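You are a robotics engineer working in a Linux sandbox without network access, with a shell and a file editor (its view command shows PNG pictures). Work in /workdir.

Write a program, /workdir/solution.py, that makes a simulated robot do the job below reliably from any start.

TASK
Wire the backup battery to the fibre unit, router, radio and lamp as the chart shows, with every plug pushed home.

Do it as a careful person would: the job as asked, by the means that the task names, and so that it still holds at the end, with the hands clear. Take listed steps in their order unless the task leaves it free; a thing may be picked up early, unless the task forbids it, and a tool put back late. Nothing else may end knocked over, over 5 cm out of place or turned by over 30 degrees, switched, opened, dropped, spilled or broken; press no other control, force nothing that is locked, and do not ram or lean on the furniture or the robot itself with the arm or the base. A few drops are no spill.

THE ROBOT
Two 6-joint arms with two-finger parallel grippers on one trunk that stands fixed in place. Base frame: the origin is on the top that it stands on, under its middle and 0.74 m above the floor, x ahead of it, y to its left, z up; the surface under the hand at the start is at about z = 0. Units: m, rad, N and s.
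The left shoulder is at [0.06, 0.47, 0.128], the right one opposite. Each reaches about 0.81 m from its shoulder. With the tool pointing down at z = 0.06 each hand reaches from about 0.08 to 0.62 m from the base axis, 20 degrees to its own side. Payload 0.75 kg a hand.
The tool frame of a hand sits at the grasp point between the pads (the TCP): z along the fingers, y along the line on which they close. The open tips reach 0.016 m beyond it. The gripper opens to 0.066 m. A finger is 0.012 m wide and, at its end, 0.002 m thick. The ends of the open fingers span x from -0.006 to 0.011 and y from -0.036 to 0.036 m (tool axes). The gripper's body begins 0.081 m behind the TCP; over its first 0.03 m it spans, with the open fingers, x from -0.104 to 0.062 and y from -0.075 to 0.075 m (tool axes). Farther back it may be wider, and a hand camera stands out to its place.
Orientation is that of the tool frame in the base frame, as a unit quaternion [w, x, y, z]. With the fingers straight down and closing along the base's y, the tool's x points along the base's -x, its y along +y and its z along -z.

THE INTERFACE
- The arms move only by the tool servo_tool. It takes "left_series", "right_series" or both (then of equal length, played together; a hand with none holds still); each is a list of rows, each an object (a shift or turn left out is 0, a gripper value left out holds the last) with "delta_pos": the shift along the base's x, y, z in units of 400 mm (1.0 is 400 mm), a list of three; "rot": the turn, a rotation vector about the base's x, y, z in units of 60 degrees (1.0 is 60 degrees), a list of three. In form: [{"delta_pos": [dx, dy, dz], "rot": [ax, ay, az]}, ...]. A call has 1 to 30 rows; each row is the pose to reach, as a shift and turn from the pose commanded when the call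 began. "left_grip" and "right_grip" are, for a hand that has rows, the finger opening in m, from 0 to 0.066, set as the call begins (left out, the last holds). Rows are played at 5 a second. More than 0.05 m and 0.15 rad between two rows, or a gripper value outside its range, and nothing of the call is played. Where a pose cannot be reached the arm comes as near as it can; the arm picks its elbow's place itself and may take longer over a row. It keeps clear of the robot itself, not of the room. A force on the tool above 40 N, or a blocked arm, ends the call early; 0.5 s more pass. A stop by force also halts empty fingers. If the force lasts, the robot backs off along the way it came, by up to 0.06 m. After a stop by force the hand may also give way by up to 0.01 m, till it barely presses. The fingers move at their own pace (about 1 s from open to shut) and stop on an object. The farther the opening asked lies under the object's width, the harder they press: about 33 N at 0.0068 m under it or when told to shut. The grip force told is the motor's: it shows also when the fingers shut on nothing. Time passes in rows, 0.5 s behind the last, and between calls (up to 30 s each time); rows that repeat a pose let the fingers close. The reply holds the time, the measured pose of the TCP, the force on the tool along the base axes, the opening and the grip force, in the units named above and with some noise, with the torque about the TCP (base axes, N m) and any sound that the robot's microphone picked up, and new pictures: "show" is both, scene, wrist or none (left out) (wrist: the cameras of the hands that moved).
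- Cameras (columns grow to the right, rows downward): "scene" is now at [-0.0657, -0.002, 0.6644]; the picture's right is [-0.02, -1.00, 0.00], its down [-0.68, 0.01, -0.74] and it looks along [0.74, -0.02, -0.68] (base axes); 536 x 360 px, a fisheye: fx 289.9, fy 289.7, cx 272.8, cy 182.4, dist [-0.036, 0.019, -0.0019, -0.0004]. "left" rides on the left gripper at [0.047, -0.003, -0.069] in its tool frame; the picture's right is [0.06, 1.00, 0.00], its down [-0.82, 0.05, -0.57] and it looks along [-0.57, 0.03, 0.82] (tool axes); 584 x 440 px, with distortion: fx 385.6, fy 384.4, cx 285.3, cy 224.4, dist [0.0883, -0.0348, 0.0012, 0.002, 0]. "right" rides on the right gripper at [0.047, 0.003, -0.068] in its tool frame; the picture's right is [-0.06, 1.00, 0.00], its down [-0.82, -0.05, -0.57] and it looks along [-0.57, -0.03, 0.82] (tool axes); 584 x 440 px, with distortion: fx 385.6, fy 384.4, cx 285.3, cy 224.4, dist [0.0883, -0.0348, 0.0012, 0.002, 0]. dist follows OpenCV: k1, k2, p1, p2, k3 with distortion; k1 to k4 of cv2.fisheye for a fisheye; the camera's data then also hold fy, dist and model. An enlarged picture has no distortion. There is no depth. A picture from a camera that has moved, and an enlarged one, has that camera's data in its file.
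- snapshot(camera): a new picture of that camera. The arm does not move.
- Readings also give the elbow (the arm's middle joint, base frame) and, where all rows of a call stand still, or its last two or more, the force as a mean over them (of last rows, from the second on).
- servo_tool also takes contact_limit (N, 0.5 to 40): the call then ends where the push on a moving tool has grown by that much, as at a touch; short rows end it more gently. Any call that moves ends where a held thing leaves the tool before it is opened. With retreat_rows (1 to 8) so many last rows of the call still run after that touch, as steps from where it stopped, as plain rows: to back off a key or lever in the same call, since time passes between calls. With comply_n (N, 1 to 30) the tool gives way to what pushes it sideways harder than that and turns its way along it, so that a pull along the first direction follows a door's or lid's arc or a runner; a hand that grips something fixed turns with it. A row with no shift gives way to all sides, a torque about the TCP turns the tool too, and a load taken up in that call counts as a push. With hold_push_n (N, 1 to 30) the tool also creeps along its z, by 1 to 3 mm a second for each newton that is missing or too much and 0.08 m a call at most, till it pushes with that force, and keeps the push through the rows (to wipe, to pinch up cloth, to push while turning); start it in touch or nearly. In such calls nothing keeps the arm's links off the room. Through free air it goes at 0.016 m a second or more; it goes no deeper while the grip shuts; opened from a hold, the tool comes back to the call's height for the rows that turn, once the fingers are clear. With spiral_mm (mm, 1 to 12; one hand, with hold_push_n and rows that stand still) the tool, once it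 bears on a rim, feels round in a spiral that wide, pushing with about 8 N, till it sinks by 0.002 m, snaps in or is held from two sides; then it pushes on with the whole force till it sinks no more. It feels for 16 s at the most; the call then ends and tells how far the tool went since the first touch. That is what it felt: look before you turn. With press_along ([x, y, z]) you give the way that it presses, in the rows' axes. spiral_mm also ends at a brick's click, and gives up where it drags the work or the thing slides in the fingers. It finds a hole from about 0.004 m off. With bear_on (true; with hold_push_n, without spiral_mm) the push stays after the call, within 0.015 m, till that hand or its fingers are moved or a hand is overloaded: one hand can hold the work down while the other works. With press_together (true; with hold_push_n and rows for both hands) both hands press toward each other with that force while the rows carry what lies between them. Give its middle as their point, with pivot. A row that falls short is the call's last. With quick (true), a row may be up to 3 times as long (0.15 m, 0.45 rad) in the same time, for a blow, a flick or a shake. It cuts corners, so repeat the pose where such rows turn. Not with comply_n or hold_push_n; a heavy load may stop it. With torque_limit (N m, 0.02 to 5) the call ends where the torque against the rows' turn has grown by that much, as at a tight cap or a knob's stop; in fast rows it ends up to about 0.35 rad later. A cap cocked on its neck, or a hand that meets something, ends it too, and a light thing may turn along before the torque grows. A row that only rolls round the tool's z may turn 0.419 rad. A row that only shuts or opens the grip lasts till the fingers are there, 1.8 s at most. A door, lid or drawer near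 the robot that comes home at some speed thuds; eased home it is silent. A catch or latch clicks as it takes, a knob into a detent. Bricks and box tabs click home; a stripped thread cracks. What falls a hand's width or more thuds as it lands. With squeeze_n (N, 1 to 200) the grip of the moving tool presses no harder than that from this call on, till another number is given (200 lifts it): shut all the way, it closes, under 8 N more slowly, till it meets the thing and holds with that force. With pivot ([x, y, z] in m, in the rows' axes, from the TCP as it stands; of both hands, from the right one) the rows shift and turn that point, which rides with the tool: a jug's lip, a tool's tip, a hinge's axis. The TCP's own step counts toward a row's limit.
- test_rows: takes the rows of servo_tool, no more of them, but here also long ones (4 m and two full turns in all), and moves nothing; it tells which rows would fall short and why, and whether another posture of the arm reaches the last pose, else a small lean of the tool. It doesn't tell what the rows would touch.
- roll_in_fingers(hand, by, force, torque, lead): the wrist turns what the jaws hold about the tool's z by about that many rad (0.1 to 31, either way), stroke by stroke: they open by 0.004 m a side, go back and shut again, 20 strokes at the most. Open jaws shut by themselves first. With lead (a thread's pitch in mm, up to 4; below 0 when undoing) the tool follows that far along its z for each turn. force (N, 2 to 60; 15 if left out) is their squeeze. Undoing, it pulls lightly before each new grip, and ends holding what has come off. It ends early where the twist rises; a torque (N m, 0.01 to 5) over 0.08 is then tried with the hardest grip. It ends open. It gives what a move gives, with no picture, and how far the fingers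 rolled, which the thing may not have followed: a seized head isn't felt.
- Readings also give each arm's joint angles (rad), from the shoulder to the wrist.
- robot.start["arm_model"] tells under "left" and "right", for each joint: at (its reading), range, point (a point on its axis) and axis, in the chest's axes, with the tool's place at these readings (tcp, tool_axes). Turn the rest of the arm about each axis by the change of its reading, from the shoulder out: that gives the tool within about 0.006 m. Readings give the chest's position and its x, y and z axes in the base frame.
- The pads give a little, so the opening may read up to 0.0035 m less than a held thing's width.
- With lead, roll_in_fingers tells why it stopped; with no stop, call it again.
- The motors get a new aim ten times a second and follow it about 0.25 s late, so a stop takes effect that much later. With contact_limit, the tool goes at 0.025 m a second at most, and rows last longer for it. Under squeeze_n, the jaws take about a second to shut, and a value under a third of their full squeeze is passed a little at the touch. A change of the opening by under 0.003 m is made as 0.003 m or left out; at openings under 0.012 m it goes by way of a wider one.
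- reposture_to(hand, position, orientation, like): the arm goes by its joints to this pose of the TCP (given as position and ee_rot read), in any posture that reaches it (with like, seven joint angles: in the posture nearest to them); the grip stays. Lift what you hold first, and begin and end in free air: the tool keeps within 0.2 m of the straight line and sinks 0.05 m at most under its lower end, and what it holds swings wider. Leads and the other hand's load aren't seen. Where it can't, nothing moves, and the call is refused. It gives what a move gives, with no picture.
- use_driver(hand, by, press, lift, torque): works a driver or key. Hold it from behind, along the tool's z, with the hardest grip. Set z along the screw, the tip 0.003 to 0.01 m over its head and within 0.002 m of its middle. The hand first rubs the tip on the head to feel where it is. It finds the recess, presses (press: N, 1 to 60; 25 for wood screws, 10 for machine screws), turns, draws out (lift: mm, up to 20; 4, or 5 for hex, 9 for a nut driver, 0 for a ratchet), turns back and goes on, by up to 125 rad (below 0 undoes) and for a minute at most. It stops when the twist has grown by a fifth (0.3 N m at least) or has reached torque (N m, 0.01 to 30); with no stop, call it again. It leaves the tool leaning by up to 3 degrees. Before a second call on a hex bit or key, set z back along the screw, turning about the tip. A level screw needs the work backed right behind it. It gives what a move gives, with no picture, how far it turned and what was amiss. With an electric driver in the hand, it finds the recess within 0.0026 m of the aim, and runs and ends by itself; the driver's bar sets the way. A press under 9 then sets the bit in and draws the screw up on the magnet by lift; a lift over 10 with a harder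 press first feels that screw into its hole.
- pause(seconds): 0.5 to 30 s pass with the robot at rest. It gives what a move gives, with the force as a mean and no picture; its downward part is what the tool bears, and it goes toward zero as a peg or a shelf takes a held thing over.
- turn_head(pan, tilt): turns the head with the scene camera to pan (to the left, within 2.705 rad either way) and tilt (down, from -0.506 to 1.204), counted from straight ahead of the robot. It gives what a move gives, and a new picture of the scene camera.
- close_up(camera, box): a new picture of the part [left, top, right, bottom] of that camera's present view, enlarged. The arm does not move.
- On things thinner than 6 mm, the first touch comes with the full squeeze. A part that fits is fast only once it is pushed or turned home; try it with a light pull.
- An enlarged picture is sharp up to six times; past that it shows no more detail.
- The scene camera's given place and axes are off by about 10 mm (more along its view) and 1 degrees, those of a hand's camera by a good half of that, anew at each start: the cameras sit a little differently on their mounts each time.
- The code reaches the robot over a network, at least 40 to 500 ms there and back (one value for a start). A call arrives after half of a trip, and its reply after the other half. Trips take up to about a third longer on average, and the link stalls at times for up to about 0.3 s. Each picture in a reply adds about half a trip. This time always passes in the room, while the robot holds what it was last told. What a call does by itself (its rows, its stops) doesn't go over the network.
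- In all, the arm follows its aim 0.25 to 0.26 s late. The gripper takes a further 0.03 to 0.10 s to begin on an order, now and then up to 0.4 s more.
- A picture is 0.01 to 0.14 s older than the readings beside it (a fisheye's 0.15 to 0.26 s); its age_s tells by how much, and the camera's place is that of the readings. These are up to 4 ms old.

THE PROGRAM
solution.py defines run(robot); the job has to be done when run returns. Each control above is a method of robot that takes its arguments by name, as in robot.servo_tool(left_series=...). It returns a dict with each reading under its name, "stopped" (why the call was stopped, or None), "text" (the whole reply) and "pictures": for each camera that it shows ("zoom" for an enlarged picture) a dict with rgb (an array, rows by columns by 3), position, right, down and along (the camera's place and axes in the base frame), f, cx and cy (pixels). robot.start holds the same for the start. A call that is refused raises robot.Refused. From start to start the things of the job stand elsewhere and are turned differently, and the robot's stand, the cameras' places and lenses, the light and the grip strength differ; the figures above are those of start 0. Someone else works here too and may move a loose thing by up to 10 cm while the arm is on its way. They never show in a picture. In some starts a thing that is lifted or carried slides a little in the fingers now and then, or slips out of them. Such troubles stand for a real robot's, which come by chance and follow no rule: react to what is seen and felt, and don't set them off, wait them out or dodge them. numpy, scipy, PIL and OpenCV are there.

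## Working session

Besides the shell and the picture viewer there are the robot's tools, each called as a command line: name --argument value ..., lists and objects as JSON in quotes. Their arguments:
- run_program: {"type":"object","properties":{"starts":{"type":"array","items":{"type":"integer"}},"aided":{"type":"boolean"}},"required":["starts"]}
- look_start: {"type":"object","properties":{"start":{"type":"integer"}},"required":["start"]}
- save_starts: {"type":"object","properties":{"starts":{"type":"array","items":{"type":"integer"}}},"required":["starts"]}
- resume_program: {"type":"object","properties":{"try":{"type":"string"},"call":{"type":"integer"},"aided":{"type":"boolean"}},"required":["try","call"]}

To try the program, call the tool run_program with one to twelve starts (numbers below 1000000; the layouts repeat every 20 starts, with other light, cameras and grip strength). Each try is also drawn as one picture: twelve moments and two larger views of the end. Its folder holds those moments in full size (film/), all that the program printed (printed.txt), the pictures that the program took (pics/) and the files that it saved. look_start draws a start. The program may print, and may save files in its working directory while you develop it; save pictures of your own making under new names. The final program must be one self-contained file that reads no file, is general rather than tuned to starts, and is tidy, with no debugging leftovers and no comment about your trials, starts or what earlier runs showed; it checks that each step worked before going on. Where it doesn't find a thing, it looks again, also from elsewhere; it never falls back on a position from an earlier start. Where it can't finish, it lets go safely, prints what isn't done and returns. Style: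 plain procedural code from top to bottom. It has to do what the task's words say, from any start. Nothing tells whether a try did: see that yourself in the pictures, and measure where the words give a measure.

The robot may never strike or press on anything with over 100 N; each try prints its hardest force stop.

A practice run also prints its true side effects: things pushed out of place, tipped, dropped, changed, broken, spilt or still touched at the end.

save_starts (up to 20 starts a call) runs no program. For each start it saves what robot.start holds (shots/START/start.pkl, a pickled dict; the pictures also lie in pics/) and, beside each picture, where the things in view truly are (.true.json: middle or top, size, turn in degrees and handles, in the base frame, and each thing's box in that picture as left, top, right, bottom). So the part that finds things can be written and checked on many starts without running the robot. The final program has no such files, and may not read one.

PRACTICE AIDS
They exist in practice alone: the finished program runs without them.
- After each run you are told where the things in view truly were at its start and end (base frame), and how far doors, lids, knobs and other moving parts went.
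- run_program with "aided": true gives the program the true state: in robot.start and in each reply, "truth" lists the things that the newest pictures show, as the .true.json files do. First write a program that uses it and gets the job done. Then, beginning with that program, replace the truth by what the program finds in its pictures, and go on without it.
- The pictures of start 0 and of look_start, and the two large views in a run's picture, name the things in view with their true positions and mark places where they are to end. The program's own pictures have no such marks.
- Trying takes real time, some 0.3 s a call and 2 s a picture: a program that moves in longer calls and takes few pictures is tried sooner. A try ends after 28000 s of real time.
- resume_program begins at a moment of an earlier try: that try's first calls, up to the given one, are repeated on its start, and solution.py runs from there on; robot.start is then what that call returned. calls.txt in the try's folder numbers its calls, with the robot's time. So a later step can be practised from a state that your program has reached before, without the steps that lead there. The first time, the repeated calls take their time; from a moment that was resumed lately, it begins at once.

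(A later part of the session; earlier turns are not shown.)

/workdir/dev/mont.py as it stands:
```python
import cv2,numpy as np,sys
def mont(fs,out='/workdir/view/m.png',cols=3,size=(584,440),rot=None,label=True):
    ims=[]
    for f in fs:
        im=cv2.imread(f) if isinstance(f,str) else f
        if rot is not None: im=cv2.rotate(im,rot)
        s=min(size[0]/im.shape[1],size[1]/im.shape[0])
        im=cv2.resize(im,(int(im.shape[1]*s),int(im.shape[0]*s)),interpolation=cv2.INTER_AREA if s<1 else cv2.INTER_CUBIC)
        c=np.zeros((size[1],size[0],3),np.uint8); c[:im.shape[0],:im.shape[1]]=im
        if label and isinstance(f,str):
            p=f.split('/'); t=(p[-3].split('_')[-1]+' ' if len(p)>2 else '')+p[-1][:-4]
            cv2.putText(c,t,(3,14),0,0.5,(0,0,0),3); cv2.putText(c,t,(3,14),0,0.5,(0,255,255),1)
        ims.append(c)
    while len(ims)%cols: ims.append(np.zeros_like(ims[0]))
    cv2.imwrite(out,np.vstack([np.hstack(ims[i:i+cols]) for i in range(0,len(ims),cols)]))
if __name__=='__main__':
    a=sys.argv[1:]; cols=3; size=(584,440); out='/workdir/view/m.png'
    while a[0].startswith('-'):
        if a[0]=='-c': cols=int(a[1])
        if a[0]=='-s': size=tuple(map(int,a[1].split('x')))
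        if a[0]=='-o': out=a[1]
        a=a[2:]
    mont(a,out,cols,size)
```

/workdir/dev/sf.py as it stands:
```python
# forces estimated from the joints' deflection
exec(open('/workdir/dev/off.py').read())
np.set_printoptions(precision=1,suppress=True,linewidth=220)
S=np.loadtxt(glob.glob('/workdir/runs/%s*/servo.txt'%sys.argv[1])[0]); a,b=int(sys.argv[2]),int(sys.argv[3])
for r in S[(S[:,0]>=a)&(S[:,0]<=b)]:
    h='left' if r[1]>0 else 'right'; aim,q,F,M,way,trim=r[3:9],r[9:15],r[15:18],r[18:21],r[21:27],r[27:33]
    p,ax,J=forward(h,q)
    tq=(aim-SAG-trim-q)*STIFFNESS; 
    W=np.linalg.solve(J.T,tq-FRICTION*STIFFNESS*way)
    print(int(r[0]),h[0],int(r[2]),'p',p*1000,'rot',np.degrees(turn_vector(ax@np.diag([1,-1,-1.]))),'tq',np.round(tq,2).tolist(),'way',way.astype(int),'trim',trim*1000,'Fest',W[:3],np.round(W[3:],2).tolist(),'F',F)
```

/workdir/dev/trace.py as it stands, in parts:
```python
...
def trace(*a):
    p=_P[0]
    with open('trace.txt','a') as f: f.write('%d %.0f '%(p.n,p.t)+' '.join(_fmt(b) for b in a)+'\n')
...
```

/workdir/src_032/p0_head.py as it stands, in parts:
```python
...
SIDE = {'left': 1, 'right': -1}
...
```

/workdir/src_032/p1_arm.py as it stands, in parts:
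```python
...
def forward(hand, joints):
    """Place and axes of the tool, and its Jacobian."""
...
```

```bash
cd /workdir; cat runs/033_start0/trace.txt | cut -c1-200; python3 dev/sf.py 033_start0 890 920 | cut -c1-260; grep -a -o "[^|]\{0,80\}\(sound\|click\)[^|]\{0,80\}" runs/033_start0/printed.txt
```

```text
894 1422 start [6.671 0.9299 2.185] [-6.6 -5.8 1.2] 0.006
896 1424 press [6.687 0.8464 2.02] [3.9 -1.8 1.1] 0.006
898 1429 wiggle 12 [7.019 2.415 3.274] [20 8.1 -6.1] 0.006
900 1431 press [7.025 2.498 3.136] [1.9 -4.1 2.9] 0.006
902 1436 wiggle 18 [7.068 2.585 3.416] [33.5 17 -3.2] 0.006
904 1438 press [7.242 2.515 2.915] [4 -1.4 3] 0.006
905 1440 press stopped [24 2.5 0.000] stopped in row 5 (right hand): the force on the tool passed its limit 
906 1440 wiggle 24 [7.674 2.235 3.321] [-5 -2.7 -0.1] 0.006
908 1441 relax [7.554 2.157 3.294] [-4 -1.8 -4.3] 0.006
912 1447 inspect 9 V {'hand': 'right', 'facing': 180, 'pitch': 18, 'roll': 0, 'lean': 10, 'cost': np.float64(33.658811498213154)} 0.9924 [9.233 1.942 -2.946] [-0.015 0.4844 -3.639]
913 1447  sight 0.9101 miss [9.231 -0.6243 -2.08] gap 2.656 [-0.016 0.4841 -3.639] at [320.1 -98.4 39.28] [-3.005 -2.43 0.3593] F [0.4 -1.1 3.8]
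895 r 0 p [ 354.5 -100.9   50.7] rot [ 9.6 15.9  2.2] tq [2.25, 2.51, 1.42, 0.44, 0.46, -0.02] way [-1  1 -1 -1  1 -1] trim [ 3.8 12.1  5.1 -1.1  7.4 -1. ] Fest [-11.1  -3.9  -3. ] [1.16, -1.32, -0.56] F [ 3.9 -1.8  1.1]
897 r 0 p [ 354.2 -102.6   51.7] rot [ 9.4 16.3  1.9] tq [4.39, -0.41, 2.17, 1.28, 1.04, -0.03] way [-1  1 -1 -1  1 -1] trim [ 3.8 12.1  5.1 -1.1  7.4 -1. ] Fest [-23.1  -9.5   1. ] [2.44, -2.82, -1.18] F [20.   8.1 -6.1]
899 r 0 p [ 354.2 -102.5   51.6] rot [ 9.5 16.2  2.1] tq [2.51, 2.6, 1.55, 0.31, -0.05, -0.01] way [-1  1 -1 -1  1 -1] trim [ 3.8 12.1  5.1 -1.1  7.4 -1. ] Fest [-12.8  -4.4  -4.5] [1.48, -2.02, -0.79] F [ 1.9 -4.1  2.9]
901 r 0 p [ 354.2 -103.    51.6] rot [ 9.5 16.6  1.5] tq [6.52, -0.24, 3.64, 1.81, 2.33, -0.07] way [-1  1 -1 -1  1 -1] trim [ 3.8 12.1  5.1 -1.1  7.4 -1. ] Fest [-29.3 -10.2   2. ] [2.25, -2.69, -1.08] F [33.5 17.  -3.2]
903 r 0 p [ 354.  -102.8   51.3] rot [ 9.4 16.3  1.7] tq [2.52, 2.61, 1.4, 0.31, -0.04, -0.08] way [-1  1 -1 -1  1 -1] trim [ 3.8 12.1  5.1 -1.1  7.4 -1. ] Fest [-12.1  -3.8  -4.4] [1.4, -1.89, -0.67] F [ 4.  -1.4  3. ]
905 r 1 p [ 353.6 -102.9   51.4] rot [ 9.4 16.6  1.2] tq [8.65, 0.31, 5.03, 2.45, 3.33, -0.08] way [-1  1 -1 -1  1 -1] trim [ 3.8 12.1  5.1 -1.1  7.4 -1. ] Fest [-34.8 -10.1   1.8] [2.19, -2.54, -1.03] F [-5.  -2.7 -0.1]
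907 r 0 p [ 353.7 -102.6   51.5] rot [ 9.4 16.5  1.5] tq [-0.34, -1.64, -0.51, 0.17, -0.39, 0.05] way [-1  1 -1 -1  1 -1] trim [ 3.8 12.1  5.1 -1.1  7.4 -1. ] Fest [-11.  -10.3   3. ] [2.41, -2.45, -1.21] F [-4.  -1.8 -4.3]
909 r 0 p [ 354.1 -102.1   52.4] rot [ 9.5 16.4  1.5] tq [-0.35, -1.54, -0.25, 0.17, -0.41, 0.05] way [-1  1 -1 -1  1 -1] trim [ 3.8 12.1  5.1 -1.1  7.4 -1. ] Fest [-11.8 -11.1   2.4] [2.59, -2.59, -1.28] F [ 3.9  2.4 -3.5]
910 r 0 p [ 361.1 -105.9   82.2] rot [ 9.2 16.2  2.4] tq [-0.58, -2.03, -0.1, 0.23, -0.3, 0.07] way [-1 -1 -1 -1  1  1] trim [ 3.8 12.1  5.1 -1.1  7.4 -1. ] Fest [-3.7 -4.  -2.5] [1.4, -0.65, -0.57] F [ 0.3  1.3 -5.5]
911 r 0 p [ 360.6 -101.1   76.3] rot [ 6.3 16.4  2.2] tq [-0.12, 1.72, 1.43, 0.02, -1.0, 0.04] way [ 1  1  1 -1 -1 -1] trim [ 3.8 12.1  5.1 -1.1  7.4 -1. ] Fest [-4.9 -4.6 -2.8] [1.57, -1.25, -0.66] F [ 0.4 -1.1  3.8]
```

```bash
cd /workdir; cat > dev/t25.py <<'E'
exec(open('/workdir/dev/off.py').read())
np.set_printoptions(precision=2,suppress=True,linewidth=220)
for run,hand in (('032_start0','right'),('032_start0','left'),('032_start2','right'),('032_start2','left')):
    S=np.loadtxt('/workdir/runs/%s/servo.txt'%run)
    if run=='032_start0': S=np.r_[S,np.loadtxt('/workdir/runs/033_start0/servo.txt')]
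    S=S[(S[:,1]==SIDE[hand])&(S[:,2]==0)]
    for name,sel in (('all',np.ones(len(S),bool)),('push',np.abs(S[:,3]-S[:,9])>0.02),('free',np.abs(S[:,3]-S[:,9])<0.02)):
        A=[];b=[];A2=[];b2=[]
        for r in S[sel]:
            aim,q,F,M=r[3:9],r[9:15],r[15:18],r[18:21]
            p,ax,J=forward(hand,q); Ji=-np.linalg.inv(J.T)
            A.append(np.c_[Ji[:3]*(aim-q),Ji[:3,1:3]]); b.append(F)
            A2.append(np.c_[Ji[3:]*(aim-q),Ji[3:,1:3]]); b2.append(M)
        A=np.concatenate(A);b=np.concatenate(b)
        x=np.linalg.lstsq(A,b,rcond=None)[0]
        print(run,hand,name,sel.sum(),x,'rms',np.sqrt(np.mean((A@x-b).reshape(-1,3)**2,0)),np.sqrt(np.mean(b.reshape(-1,3)**2,0)))
    # joint torques implied by the reading
    T=[];D=[]
    for r in S:
        aim,q,F,M=r[3:9],r[9:15],r[15:18],r[18:21]
        p,ax,J=forward(hand,q); T.append(-J.T@np.r_[F,M]); D.append(aim-q)
    T=np.array(T);D=np.array(D)
    for j in range(6):
        k=np.polyfit(D[:,j],T[:,j],1); print('  j',j+1,k,'rms',np.std(T[:,j]-np.polyval(k,D[:,j])).round(2),np.std(T[:,j]).round(2))
E
python3 dev/t25.py
```

```text
032_start0 right all 348 [  45.81   63.09   54.83 -131.1  -129.59  -43.47   -0.17    0.01] rms [5.13 4.95 5.6 ] [10.41  7.34  3.78]
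032_start0 right push 42 [ 57.36 182.14 155.39 -60.81   0.19 -67.05  -1.19  -0.13] rms [3.51 2.81 2.46] [23.84 12.34  2.88]
032_start0 right free 306 [  35.93   67.54   61.1   119.97 -182.35  -27.44    0.65    0.39] rms [4.46 4.39 4.12] [6.72 6.35 3.88]
  j 1 [76.65  0.04] rms 0.51 1.72
  j 2 [62.67  1.14] rms 1.39 1.66
  j 3 [186.5    1.83] rms 2.23 3.14
  j 4 [47.01 -0.05] rms 0.24 0.41
  j 5 [122.27   0.6 ] rms 1.8 2.3
  j 6 [ 3.48 -0.01] rms 0.04 0.04
032_start0 left all 284 [ 51.54  93.32  36.97  74.38 -44.16 -46.04   0.86   0.11] rms [5.19 4.69 3.69] [8.51 6.74 3.71]
032_start0 left push 25 [ 49.53 128.94  85.1   44.41 -94.31 -66.63  -2.77  -2.29] rms [5.82 5.92 5.06] [19.93 11.59  3.15]
032_start0 left free 259 [ 39.68  92.24  19.61  29.67  -6.12 -37.96   0.92   0.07] rms [4.61 4.   2.97] [6.41 6.07 3.76]
  j 1 [69.69  0.14] rms 0.5 1.27
  j 2 [56.22  0.97] rms 1.31 1.51
  j 3 [91.45  0.82] rms 2.24 2.55
  j 4 [32.34  0.03] rms 0.3 0.4
  j 5 [44.86  0.95] rms 1.83 1.93
  j 6 [ 1.45 -0.  ] rms 0.04 0.04
032_start2 right all 363 [  39.94   69.13   45.65  150.23 -100.48  -34.97    0.38    0.43] rms [5.35 4.83 4.83] [9.55 7.23 3.59]
032_start2 right push 28 [ 62.53 131.1  179.46  69.94   8.98  30.17  -1.67  -0.67] rms [3.4  3.42 2.98] [21.88 10.    2.83]
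032_start2 right free 335 [ 34.15  74.68  37.01 183.41 -93.19 -33.95   0.81   0.53] rms [5.21 4.61 4.01] [7.67 6.95 3.65]
  j 1 [73.15 -0.03] rms 0.51 1.34
  j 2 [49.36  1.12] rms 1.46 1.61
  j 3 [105.27   1.61] rms 2.55 2.9
  j 4 [33.42  0.01] rms 0.31 0.44
  j 5 [72.49  1.08] rms 1.89 2.11
  j 6 [ 2.38 -0.  ] rms 0.05 0.05
032_start2 left all 415 [ 56.7  104.66  65.42  68.43 -41.98 -13.23   1.45   0.5 ] rms [5.12 4.54 4.03] [8.71 7.83 4.29]
032_start2 left push 52 [ 59.64 105.05 190.14  96.78  34.12  40.63   0.56   0.14] rms [4.44 4.65 4.99] [14.2   9.55  3.64]
032_start2 left free 363 [ 30.16 106.07  51.59  33.35 -28.57 -11.41   1.57   0.48] rms [4.78 4.12 3.54] [7.61 7.55 4.38]
  j 1 [66.41  0.16] rms 0.57 1.17
  j 2 [52.94  1.13] rms 1.7 1.9
  j 3 [102.13   0.98] rms 2.42 2.72
  j 4 [35.5  -0.02] rms 0.34 0.46
  j 5 [29.23  0.86] rms 2.04 2.09
  j 6 [2.65 0.01] rms 0.05 0.05
```

```bash
cd /workdir; cat > dev/dr.py <<'E'
# force-depth table of all drives
import sys,glob,re
for d in sorted(sum([glob.glob('/workdir/runs/%s*/trace.txt'%r) for r in sys.argv[1:]],[])):
    print('##',d.split('/')[-2]); last=None; name=''; out=[]
    for l in open(d,errors='ignore'):
        w=l.split()
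        if '== connect' in l:
            if out: print('%-11s'%name,' | '.join(out)); out=[]
            name=' '.join(w[4:-1])
        if w[2]=='sight':
            n=[float(x) for x in re.findall(r'-?\d+\.?\d*(?:e-?\d+)?',l)]; last=n
        if w[2]=='drive' and last: out.append('%s%sN x%.1f y%.1f z%.1f g%.1f p%.0f w%.0f s%.1f'%('c%s '%w[0] if not out or w[3]=='5' and w[4]=='0.010' else '',w[3],last[3],last[4],last[5],last[6],last[8],last[9],float(w[-1])))
    if out: print('%-11s'%name,' | '.join(out))
E
python3 dev/dr.py 031 032 | cut -c1-420
```

```text
## 031_start0
## 031_start1
USB B       c169 5N x0.9 y-0.8 z0.0 g8.3 p-1 w0 s-0.1 | 5N x1.2 y-0.8 z-0.0 g8.2 p-1 w0 s-0.1 | 5N x3.3 y-0.1 z-0.1 g6.5 p-2 w-0 s-0.1 | 8N x3.5 y-0.0 z-0.1 g6.1 p-2 w1 s-0.1 | 11N x6.8 y-0.1 z0.7 g1.9 p-2 w1 s-0.2 | 14N x9.6 y0.0 z0.1 g-0.2 p-2 w0 s-0.2 | 17N x9.6 y-0.0 z0.1 g-0.2 p-2 w0 s-0.2
9 V         c410 5N x2.3 y-0.0 z0.8 g5.4 p1 w0 s0.0 | 5N x5.2 y-0.5 z-1.2 g5.1 p3 w-1 s0.0 | 8N x7.0 y-0.6 z-1.2 g3.4 p2 w-2 s0.1 | 11N x7.3 y-0.6 z-1.2 g3.1 p3 w-3 s0.1 | 14N x7.7 y-0.7 z-1.3 g2.7 p3 w-3 s0.1 | 17N x9.2 y-0.9 z-1.5 g1.5 p3 w-4 s0.4 | 20N x9.3 y-0.9 z-1.6 g1.4 p4 w-4 s0.5
12 V        c504 5N x1.6 y-0.4 z-1.1 g8.9 p1 w-0 s0.0 | 5N x4.8 y-0.3 z-0.9 g5.5 p1 w-0 s-0.0 | 8N x7.7 y-0.4 z-1.0 g2.8 p1 w-1 s0.0 | 11N x10.7 y-0.5 z-1.1 g-0.2 p1 w-2 s0.1 | 14N x10.7 y-0.6 z-1.1 g-0.1 p1 w-2 s0.1
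router      c576 5N x1.4 y0.0 z-0.8 g8.6 p1 w-0 s0.1 | 5N x3.5 y0.0 z-0.7 g6.1 p2 w-0 s0.1 | 8N x5.4 y0.0 z-0.7 g4.4 p2 w-1 s0.1 | 11N x8.4 y-0.0 z-0.8 g1.5 p1 w-1 s0.1 | 14N x10.2 y-0.1 z-0.9 g-0.1 p1 w-1 s0.1 | 17N x10.3 y-0.2 z-0.9 g-0.1 p1 w-1 s0.1
fibre unit  c652 5N x1.4 y0.0 z-0.2 g8.3 p-0 w-0 s-0.3 | 8N x6.8 y-0.0 z-0.0 g2.4 p0 w-1 s-0.0 | 11N x9.2 y-0.1 z-0.1 g0.0 p1 w-1 s0.1 | 14N x9.1 y0.0 z0.1 g0.0 p-0 w-1 s2.6
lamp        c926 5N x1.3 y0.4 z-0.6 g8.0 p3 w1 s-0.0 | 8N x5.5 y0.4 z-0.7 g3.9 p3 w1 s0.1 | 11N x10.3 y0.6 z-1.0 g-0.2 p2 w2 s0.1 | 14N x10.4 y0.6 z-1.0 g-0.2 p2 w1 s4.4
## 031_start2
## 032_start0
USB B       c154 5N x0.9 y-0.7 z-0.1 g8.2 p-0 w0 s-0.1 | 5N x1.4 y-0.9 z-0.1 g7.8 p-0 w0 s-0.2 | 5N x3.4 y-0.0 z-0.2 g6.0 p-0 w-0 s-0.1 | 8N x4.5 y-0.1 z-0.1 g4.6 p0 w0 s-0.1 | 11N x6.7 y-0.2 z0.6 g1.5 p0 w0 s-0.0 | 14N x9.6 y-0.0 z1.7 g-2.7 p-1 w0 s0.0 | 17N x9.2 y-0.9 z2.5 g-3.3 p-0 w0 s0.1
12 V        c376 5N x1.7 y-0.4 z-1.1 g9.0 p1 w-0 s-0.1 | 5N x5.5 y-0.4 z-0.9 g5.1 p1 w-1 s-0.1 | 8N x8.6 y-0.4 z-0.9 g1.9 p1 w-1 s0.0 | 11N x10.5 y-0.5 z-0.9 g-0.0 p1 w-2 s0.1 | 14N x10.5 y-0.5 z-0.9 g-0.1 p0 w-2 s0.3
router      c447 5N x1.5 y0.0 z-0.7 g8.2 p2 w-1 s-0.1 | 5N x3.8 y0.0 z-0.8 g6.0 p2 w-0 s-0.1 | 8N x8.9 y-0.0 z-0.9 g1.2 p1 w-0 s-0.1 | 11N x10.3 y-0.1 z-1.1 g-0.0 p2 w-1 s-0.0 | 14N x10.4 y-0.1 z-1.0 g-0.0 p1 w-1 s2.2
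fibre unit  c519 5N x1.0 y0.0 z-0.0 g8.3 p-0 w-0 s-0.4 | 8N x5.3 y-0.0 z0.1 g4.0 p-1 w-1 s-0.2 | 11N x9.1 y-0.0 z0.1 g0.2 p-0 w-0 s0.1 | 14N x9.4 y0.0 z0.0 g0.1 p-1 w-0 s4.9
radio       c591 5N x0.6 y-0.8 z-0.2 g6.2 p0 w0 s-0.0 | 5N x1.7 y-0.9 z-0.2 g5.3 p-1 w0 s-0.0 | 5N x1.8 y-0.8 z-0.2 g5.3 p-1 w0 s-0.0 | 5N x2.0 y-0.5 z-0.2 g4.9 p-1 w0 s0.0 | 8N x3.1 y-0.3 z-0.2 g3.7 p-0 w1 s-0.1 | 11N x3.3 y-0.2 z-0.1 g3.4 p-0 w1 s0.0 | 14N x7.1 y0.1 z-0.0 g-0.4 p-1 w1 s0.1 | 17N x7.2 y-0.6 z-0.1 g-0.4 p-1 w1 s0.1
lamp        c694 5N x1.5 y0.1 z-0.7 g8.1 p2 w-0 s-0.1 | 5N x2.9 y0.1 z-0.7 g6.5 p3 w-0 s-0.1 | 8N x5.1 y0.1 z-0.6 g4.1 p3 w0 s0.0 | 11N x10.2 y0.2 z-1.0 g-0.2 p2 w1 s0.0 | 14N x10.0 y0.2 z-0.8 g-0.2 p2 w1 s3.0
USB A       c765 5N x0.8 y-2.2 z-4.2 g13.3 p-0 w0 s0.0 | c785 5N x0.4 y0.4 z0.0 g8.4 p1 w-0 s0.0 | 8N x3.4 y-0.1 z0.0 g5.4 p1 w0 s0.0 | 11N x6.0 y-0.2 z0.8 g2.1 p0 w1 s0.0 | 14N x9.2 y-0.1 z0.1 g-0.3 p0 w0 s0.1 | 17N x9.4 y-0.8 z-0.1 g-0.3 p-0 w0 s0.0
9 V         c860 5N x2.7 y-0.1 z-1.5 g7.7 p3 w0 s-0.1 | 5N x4.0 y-0.1 z-1.2 g5.8 p3 w0 s-0.1 | 8N x6.3 y-0.1 z-1.5 g3.8 p3 w-1 s-0.1 | 11N x7.1 y-0.3 z-1.8 g3.3 p4 w-2 s-0.0 | 14N x7.1 y-0.3 z-1.8 g3.2 p4 w-3 s0.1 | 17N x6.9 y-0.3 z-1.7 g3.0 p5 w-3 s1.6 | 20N x8.7 y-0.6 z-2.1 g2.2 p3 w-3 s3.6
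## 032_start2
USB B       c241 5N x-0.7 y-1.2 z0.6 g9.0 p0 w0 s0.0 | 5N x0.2 y-1.1 z1.7 g7.3 p-0 w-0 s-0.0 | 5N x0.1 y-0.5 z1.5 g7.6 p-0 w-0 s0.0 | 5N x-0.3 y0.7 z-1.2 g10.4 p-0 w-0 s0.0 | 5N x0.4 y-5.0 z2.6 g6.4 p-1 w-0 s-0.0 | c273 5N x-1.0 y-0.6 z0.1 g9.7 p1 w0 s0.1 | 5N x0.0 y-1.8 z0.7 g8.3 p0 w0 s0.1 | 5N x0.2 y-1.7 z0.7 g8.1 p0 w0 s0.2 | 5N x0.3 y-1.2 z0.6 g8.1 p0 w0 s0.2 | 5N x-0.2 y2.5 z-0.5 g9.5 p0 w0 s0.2 | c305 5N x0.8 
USB A       c455 5N x0.8 y0.2 z0.1 g7.9 p0 w-1 s0.0 | 8N x4.3 y0.1 z0.1 g4.7 p-0 w-1 s-0.0 | 11N x7.1 y0.2 z0.5 g1.6 p-1 w-1 s0.0 | 14N x8.7 y0.7 z0.3 g0.1 p-0 w0 s0.0 | 17N x9.0 y0.1 z0.0 g0.1 p-0 w0 s0.0
9 V         c534 5N x1.4 y-0.0 z-1.0 g8.0 p4 w0 s0.0 | 5N x3.6 y-0.0 z-0.9 g5.5 p4 w-0 s0.1 | 8N x5.1 y-0.1 z-1.2 g4.4 p4 w-0 s-0.1 | 11N x5.5 y-0.0 z-1.1 g3.9 p4 w-1 s0.0 | 14N x6.1 y-0.1 z-1.3 g3.4 p5 w-1 s0.1 | 17N x6.6 y-0.2 z-1.4 g3.1 p5 w-1 s0.1
fibre unit  c842 5N x1.4 y-0.0 z-0.2 g7.4 p2 w1 s-0.4 | 8N x4.9 y-0.0 z-0.2 g4.0 p2 w0 s-0.3 | 11N x8.9 y0.0 z-0.1 g-0.1 p2 w0 s-0.0 | 14N x9.5 y-0.1 z-0.2 g-0.1 p0 w-0 s2.5
radio       c914 5N x0.6 y-1.0 z-0.2 g7.3 p-2 w0 s0.0 | 5N x1.7 y-1.3 z-0.4 g6.4 p-2 w0 s0.1 | 5N x1.9 y-1.3 z-0.4 g6.4 p-2 w-0 s0.1 | 5N x2.2 y-0.8 z-0.4 g5.9 p-2 w-0 s0.1 | 5N x2.3 y-0.8 z-0.4 g5.8 p-2 w-0 s0.1 | c946 5N x-0.0 y-0.7 z0.2 g6.1 p0 w0 s-0.1 | 5N x0.9 y-1.0 z0.3 g5.2 p0 w0 s-0.0 | 5N x1.0 y-1.0 z0.2 g5.2 p0 w-0 s0.0 | 5N x1.1 y-0.9 z0.2 g5.1 p0 w-0 s-0.0 | 5N x1.4 y-0.4 z0.2 g4.8 p-0 w-0 s0.0 | c978 5N
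radio       c1081 5N x0.3 y-0.4 z-0.2 g6.2 p1 w0 s0.1 | 8N x1.5 y-0.8 z-0.0 g4.7 p1 w-0 s0.1 | 8N x1.5 y-0.7 z-0.1 g4.7 p1 w-0 s0.1 | 8N x1.6 y-0.7 z-0.1 g4.8 p1 w-0 s0.1 | 8N x1.6 y-0.7 z-0.1 g4.8 p1 w-0 s0.1 | 8N x1.9 y-0.5 z-0.1 g4.6 p1 w-0 s0.1 | 11N x3.4 y-0.6 z-0.3 g3.3 p1 w0 s0.2 | 14N x3.7 y-0.5 z-0.4 g2.5 p4 w1 s0.5 | 17N x3.3 y2.3 z-0.2 g2.1 p6 w2 s0.9
lamp        c1260 5N x1.6 y0.1 z-0.8 g8.0 p3 w1 s-0.0 | 5N x4.3 y0.2 z-0.8 g4.9 p4 w0 s0.1 | 8N x5.5 y0.2 z-1.0 g3.6 p5 w1 s0.1 | 11N x6.4 y0.2 z-1.0 g2.8 p5 w1 s0.2 | 14N x6.6 y0.2 z-1.1 g2.5 p5 w2 s0.9 | 17N x10.1 y0.3 z-1.2 g-0.3 p4 w2 s4.0
```

```bash
cd /workdir; awk '$1>=834 && $1<=866' runs/032_start0/trace.txt | cut -c1-170; awk '$1>=508 && $1<=540' runs/032_start2/trace.txt | cut -c1-170;  awk '$1>=1234 && $1<=1266' runs/032_start2/trace.txt | cut -c1-170
```

```text
834 1349 recognise yellow round 1.227 0.9944 lead 1.227 [0.4337 -0.098 0.005] bearing -169.4 tilt [-3.27 -2.234] 3
834 1349 pick yellow round {'hand': 'right', 'facing': 180, 'pitch': 14, 'roll': 0, 'lean': 0, 'cost': np.float64(33.0138681511365)} [0.4337 -0.098 0.005] -169.4 -0.005 3
836 1351 recognise yellow round 1.231 0.9949 lead 1.231 [0.4326 -0.097 0.005] bearing -168.7 tilt [-3.204 -2.645] 3
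839 1357  down [0.3552 -0.6681 -1.103] 0.017
842 1361 held 0.8417 [-3.992 -0.034 13.32] [-26.99 0.056 17.04] [-0.018 9.188 -0.2208] 0.011
844 1364 held 0.9749 [-4.48 0.052 12.8] [-27.13 -0.042 18.24] [0.044 13.51 0.227] 0.011
846 1366  hole 0.8289
846 1366  sight 0.9791 miss [-24.72 0.061 0.4497] gap 33.33 [-0.1538 -0.1952 -0.029] at [320.2 -95.73 39.89] [-3.06 -2.379 0.273] F [-10.2 -11.1 -1.6]
848 1368  hole 0.8376
848 1368  sight 0.9495 miss [-18.7 -0.4203 0.1937] gap 27.85 [0.018 -0.445 -0.1453] at [320.1 -95.79 40.01] [-3.004 -2.43 0.3592] F [12.7 12.7 -1.6]
849 1368 held 0.9509 [-4.434 0.068 12.71] [-27.08 -0.051 18.19] [0.051 13.6 0.2881] 0.011
851 1370  sight 0.9341 miss [-12.59 -0.3001 0.3667] gap 21.43 [0.1219 -0.2983 -0.2596] at [320.1 -95.81 40.1] [-3.004 -2.426 0.3595] F [12 13 -1]
853 1372  sight 0.9349 miss [-12.09 0.7921 -0.4746] gap 21.99 [-0.035 0.3459 -0.059] at [320.1 -95.77 39.97] [-3.003 -2.421 0.3603] F [10.3 10.1 -2.4]
855 1374  sight 0.933 miss [-8.205 1.187 -0.7362] gap 18.45 [0.1244 0.3911 0.2111] at [320.1 -95.81 40.36] [-3.001 -2.418 0.3612] F [11.6 12.4 -3.2]
857 1377  sight 0.9334 miss [-2.585 -0.4499 0.4226] gap 11.29 [-0.1912 0.023 0.1327] at [320.1 -95.75 40.52] [-3 -2.417 0.3628] F [11.2 11.3 -1.3]
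859 1379 held 0.9746 [-4.434 0.045 13.21] [-26.79 -0.001 19.78] [0.019 16.37 0.1139] 0.011
860 1379  sight 0.9134 miss [2.708 -0.1471 -1.481] gap 7.661 [-0.2055 2.749 0.2714] at [320 -95.72 40.93] [-2.999 -2.416 0.3641] F [11 12.4 -1.4]
860 1379 drive 5 0.010 False slid -0.1174
862 1382 held 0.975 [-4.44 0.048 13.25] [-26.74 -0.037 19.99] [0.032 16.81 0.208] 0.011
863 1382  sight 0.9681 miss [4.007 -0.1407 -1.173] gap 5.804 [0.008 3.188 0.1079] at [320 -95.7 40.56] [-2.998 -2.416 0.3661] F [11.3 7.3 -6.7]
863 1382 drive 5 1.51 True slid -0.1329
865 1384 held 0.9809 [-4.398 0.035 13.28] [-26.64 -0.1454 20.22] [0.067 17.34 0.441] 0.011
866 1384  sight 0.9525 miss [6.307 -0.15 -1.53] gap 3.841 [0.1066 3.497 -0.671] at [320 -95.8 40.87] [-2.996 -2.416 0.3685] F [18.8 13.3 -2.1]
866 1384 drive 8 1.51 True slid -0.098
508 768 recognise yellow round 1.238 0.9959 lead 1.238 [0.429 -0.1318 0.007] bearing 165.4 tilt [-1.292 0.1542] 3
508 768 pick yellow round {'hand': 'right', 'facing': 180, 'pitch': 18, 'roll': 0, 'lean': 0, 'cost': np.float64(30.519425386566965)} [0.429 -0.1318 0.007] 165.4 -0.005 0
510 770 recognise yellow round 1.233 0.9954 lead 1.233 [0.4296 -0.1308 0.006] bearing 165.7 tilt [-1.053 -0.1526] 3
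513 776  down [-0.089 1.133 0.7986] 0.019
516 780 held 0.9974 [-0.4307 -0.008 12.04] [-22.69 -0.3148 18.93] [0.1133 17.2 0.7489] 0.011
518 782 held 0.979 [-0.4991 -0.002 12.19] [-22.78 -0.2908 18.99] [0.1083 16.97 0.7051] 0.011
520 784  hole 0.8704
520 784  sight 0.9615 miss [-25.61 -0.092 -0.1415] gap 35.13 [-0.5766 0.098 -0.2672] at [320.7 -149.9 44.48] [-4.134 0.5972 -2.19] F [11.4 9.3 -1.3]
522 786  hole 0.8665
522 786  sight 0.9289 miss [-22.2 -0.3079 0.5595] gap 30.45 [0.1271 0.2202 -0.1102] at [320.1 -150.2 44.15] [-4.207 0.3964 -2.298] F [9.2 8.7 -3.4]
523 786 held 0.9824 [-0.4023 0.002 11.99] [-22.65 -0.2584 18.91] [0.096 17.28 0.6361] 0.011
525 788  sight 0.8992 miss [-14.36 0.478 2.016] gap 20.43 [0.099 -0.084 -0.080] at [320.1 -150.6 43.92] [-4.207 0.393 -2.298] F [11.3 9.3 -1.9]
527 790  sight 0.9069 miss [-11.26 0.3586 0.092] gap 20.45 [0.1487 -0.092 0.042] at [320.1 -150.7 43.64] [-4.205 0.391 -2.297] F [11.5 9.2 -1]
529 792  sight 0.9193 miss [-6.868 0.455 0.2404] gap 15.84 [0.1682 -0.1134 -0.081] at [320.1 -151 43.57] [-4.205 0.3911 -2.297] F [10.1 9.5 -1.9]
531 794  sight 0.9201 miss [-3.077 -0.4914 0.325] gap 11.89 [-0.3862 0.040 0.2915] at [320.1 -151.4 43.77] [-4.203 0.3921 -2.296] F [8.6 8.5 -2.7]
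533 796 held 0.9776 [-0.2868 0.012 12.22] [-22 -0.2602 20.66] [0.080 21.23 0.67] 0.011
534 796  sight 0.9373 miss [1.429 -0.045 -1.033] gap 8.028 [-0.3994 3.849 0.044] at [320.1 -151.6 43.47] [-4.201 0.393 -2.295] F [10.7 9.8 -2]
534 796 drive 5 0.010 False slid 0.041
536 798 held 0.9848 [-0.2518 0.017 12.2] [-21.91 -0.2354 20.8] [0.068 21.66 0.6236] 0.011
537 798  sight 0.9802 miss [3.577 -0.010 -0.8886] gap 5.538 [0.2459 4.225 -0.060] at [320.1 -152 43.77] [-4.201 0.393 -2.294] F [6.2 1.5 -8.1]
537 798 drive 5 1.51 True slid 0.081
539 800 held 0.9884 [-0.3543 -0.015 12.45] [-22.03 -0.2599 20.99] [0.066 21.49 0.6049] 0.011
540 800  sight 0.9701 miss [5.096 -0.068 -1.192] gap 4.433 [0.013 4.195 -0.4943] at [320 -152.2 43.55] [-4.201 0.393 -2.293] F [22.1 13.4 -4.5]
540 800 drive 8 1.51 True slid -0.092
1234 1891 recognise orange round 1.214 0.9894 lead 1.214 [0.4179 0.3069 0.004] bearing 158.2 tilt [2.56 -3.701] 3
1234 1891 pick orange round {'hand': 'left', 'facing': 180, 'pitch': 22, 'roll': 20, 'lean': 0, 'cost': np.float64(30.809482047514216)} [0.4179 0.3069 0.004] 158.2 -0.005
1236 1893 recognise orange round 1.218 0.9778 lead 1.218 [0.4198 0.3079 0.005] bearing 158.3 tilt [1.957 0.6674] 3
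1239 1898  down [-0.8535 0.9193 -5.293] 0.016
1242 1902 held 0.9811 [-0.318 -0.052 16.51] [-21.93 -0.1478 25.23] [0.045 21.97 0.232] 0.011
1244 1905 held 0.9909 [-0.2966 -0.068 16.47] [-21.9 -0.2205 25.2] [0.072 22.01 0.3702] 0.011
1246 1907  hole 0.8717
1246 1907  sight 0.9427 miss [-27.78 -1.258 0.019] gap 36.85 [-0.844 0.4572 0.2885] at [316.7 269.6 51.6] [-3.73 2.41 2.339] F [10.5 -4.7 -2.3]
1248 1909  hole 0.8695
1248 1909  sight 0.9072 miss [-23.69 -0.25 0.6006] gap 31.74 [-0.338 0.2665 0.1064] at [316.2 269.5 51.46] [-3.733 2.39 2.594] F [10.9 -4.8 -2.5]
1249 1909 held 0.9856 [-0.3209 -0.064 16.52] [-21.93 -0.2188 25.23] [0.073 21.96 0.375] 0.011
1251 1911  sight 0.8932 miss [-16.51 0.6148 1.026] gap 23.89 [0.2264 0.1905 0.087] at [316.2 269.9 51.08] [-3.732 2.386 2.595] F [10.9 -4.5 -1.5]
1253 1913  sight 0.8673 miss [-11.44 0.9754 1.511] gap 18.14 [0.517 0.043 0.183] at [316.2 269.9 50.94] [-3.731 2.386 2.595] F [9 -4.3 -3.4]
1255 1915  sight 0.9125 miss [-7.412 -0.4017 0.7436] gap 15.47 [-0.016 -0.013 -0.097] at [316.2 269.9 50.73] [-3.728 2.386 2.596] F [10.1 -3.9 -2.9]
1257 1917  sight 0.9054 miss [-2.762 -1.096 0.4487] gap 11.35 [-0.1311 -0.044 -0.2139] at [316.1 270.2 50.58] [-3.725 2.387 2.596] F [10.7 -4.5 -2.8]
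1259 1920 held 0.9827 [-0.2236 0.070 16.84] [-21.46 0.2701 26.43] [-0.1195 24.32 -0.4806] 0.011
1260 1920  sight 0.9078 miss [1.621 0.1265 -0.833] gap 8.045 [-0.2798 2.54 0.8998] at [316.1 270.3 50.62] [-3.721 2.388 2.597] F [8 -3.9 -2.5]
1260 1920 drive 5 0.010 False slid -0.028
1262 1922 held 0.9667 [-0.037 0.031 16.99] [-20.9 0.1533 27.36] [-0.067 26.43 -0.2967] 0.011
1263 1922  sight 0.962 miss [4.26 0.1518 -0.8422] gap 4.868 [-0.3352 4.077 0.4988] at [316.1 270.5 50.53] [-3.717 2.388 2.599] F [7.3 -2.7 -6.6]
1263 1922 drive 5 1.51 True slid 0.087
1265 1923 held 0.9894 [0.001 0.039 17.07] [-20.81 0.1589 27.54] [-0.065 26.7 -0.2904] 0.011
1266 1923  sight 0.9536 miss [5.479 0.1554 -0.954] gap 3.645 [-0.3142 4.542 0.8577] at [316.1 270.7 50.6] [-3.713 2.388 2.6] F [25.3 -7.8 -3.9]
1266 1923 drive 8 1.51 True slid 0.093
```

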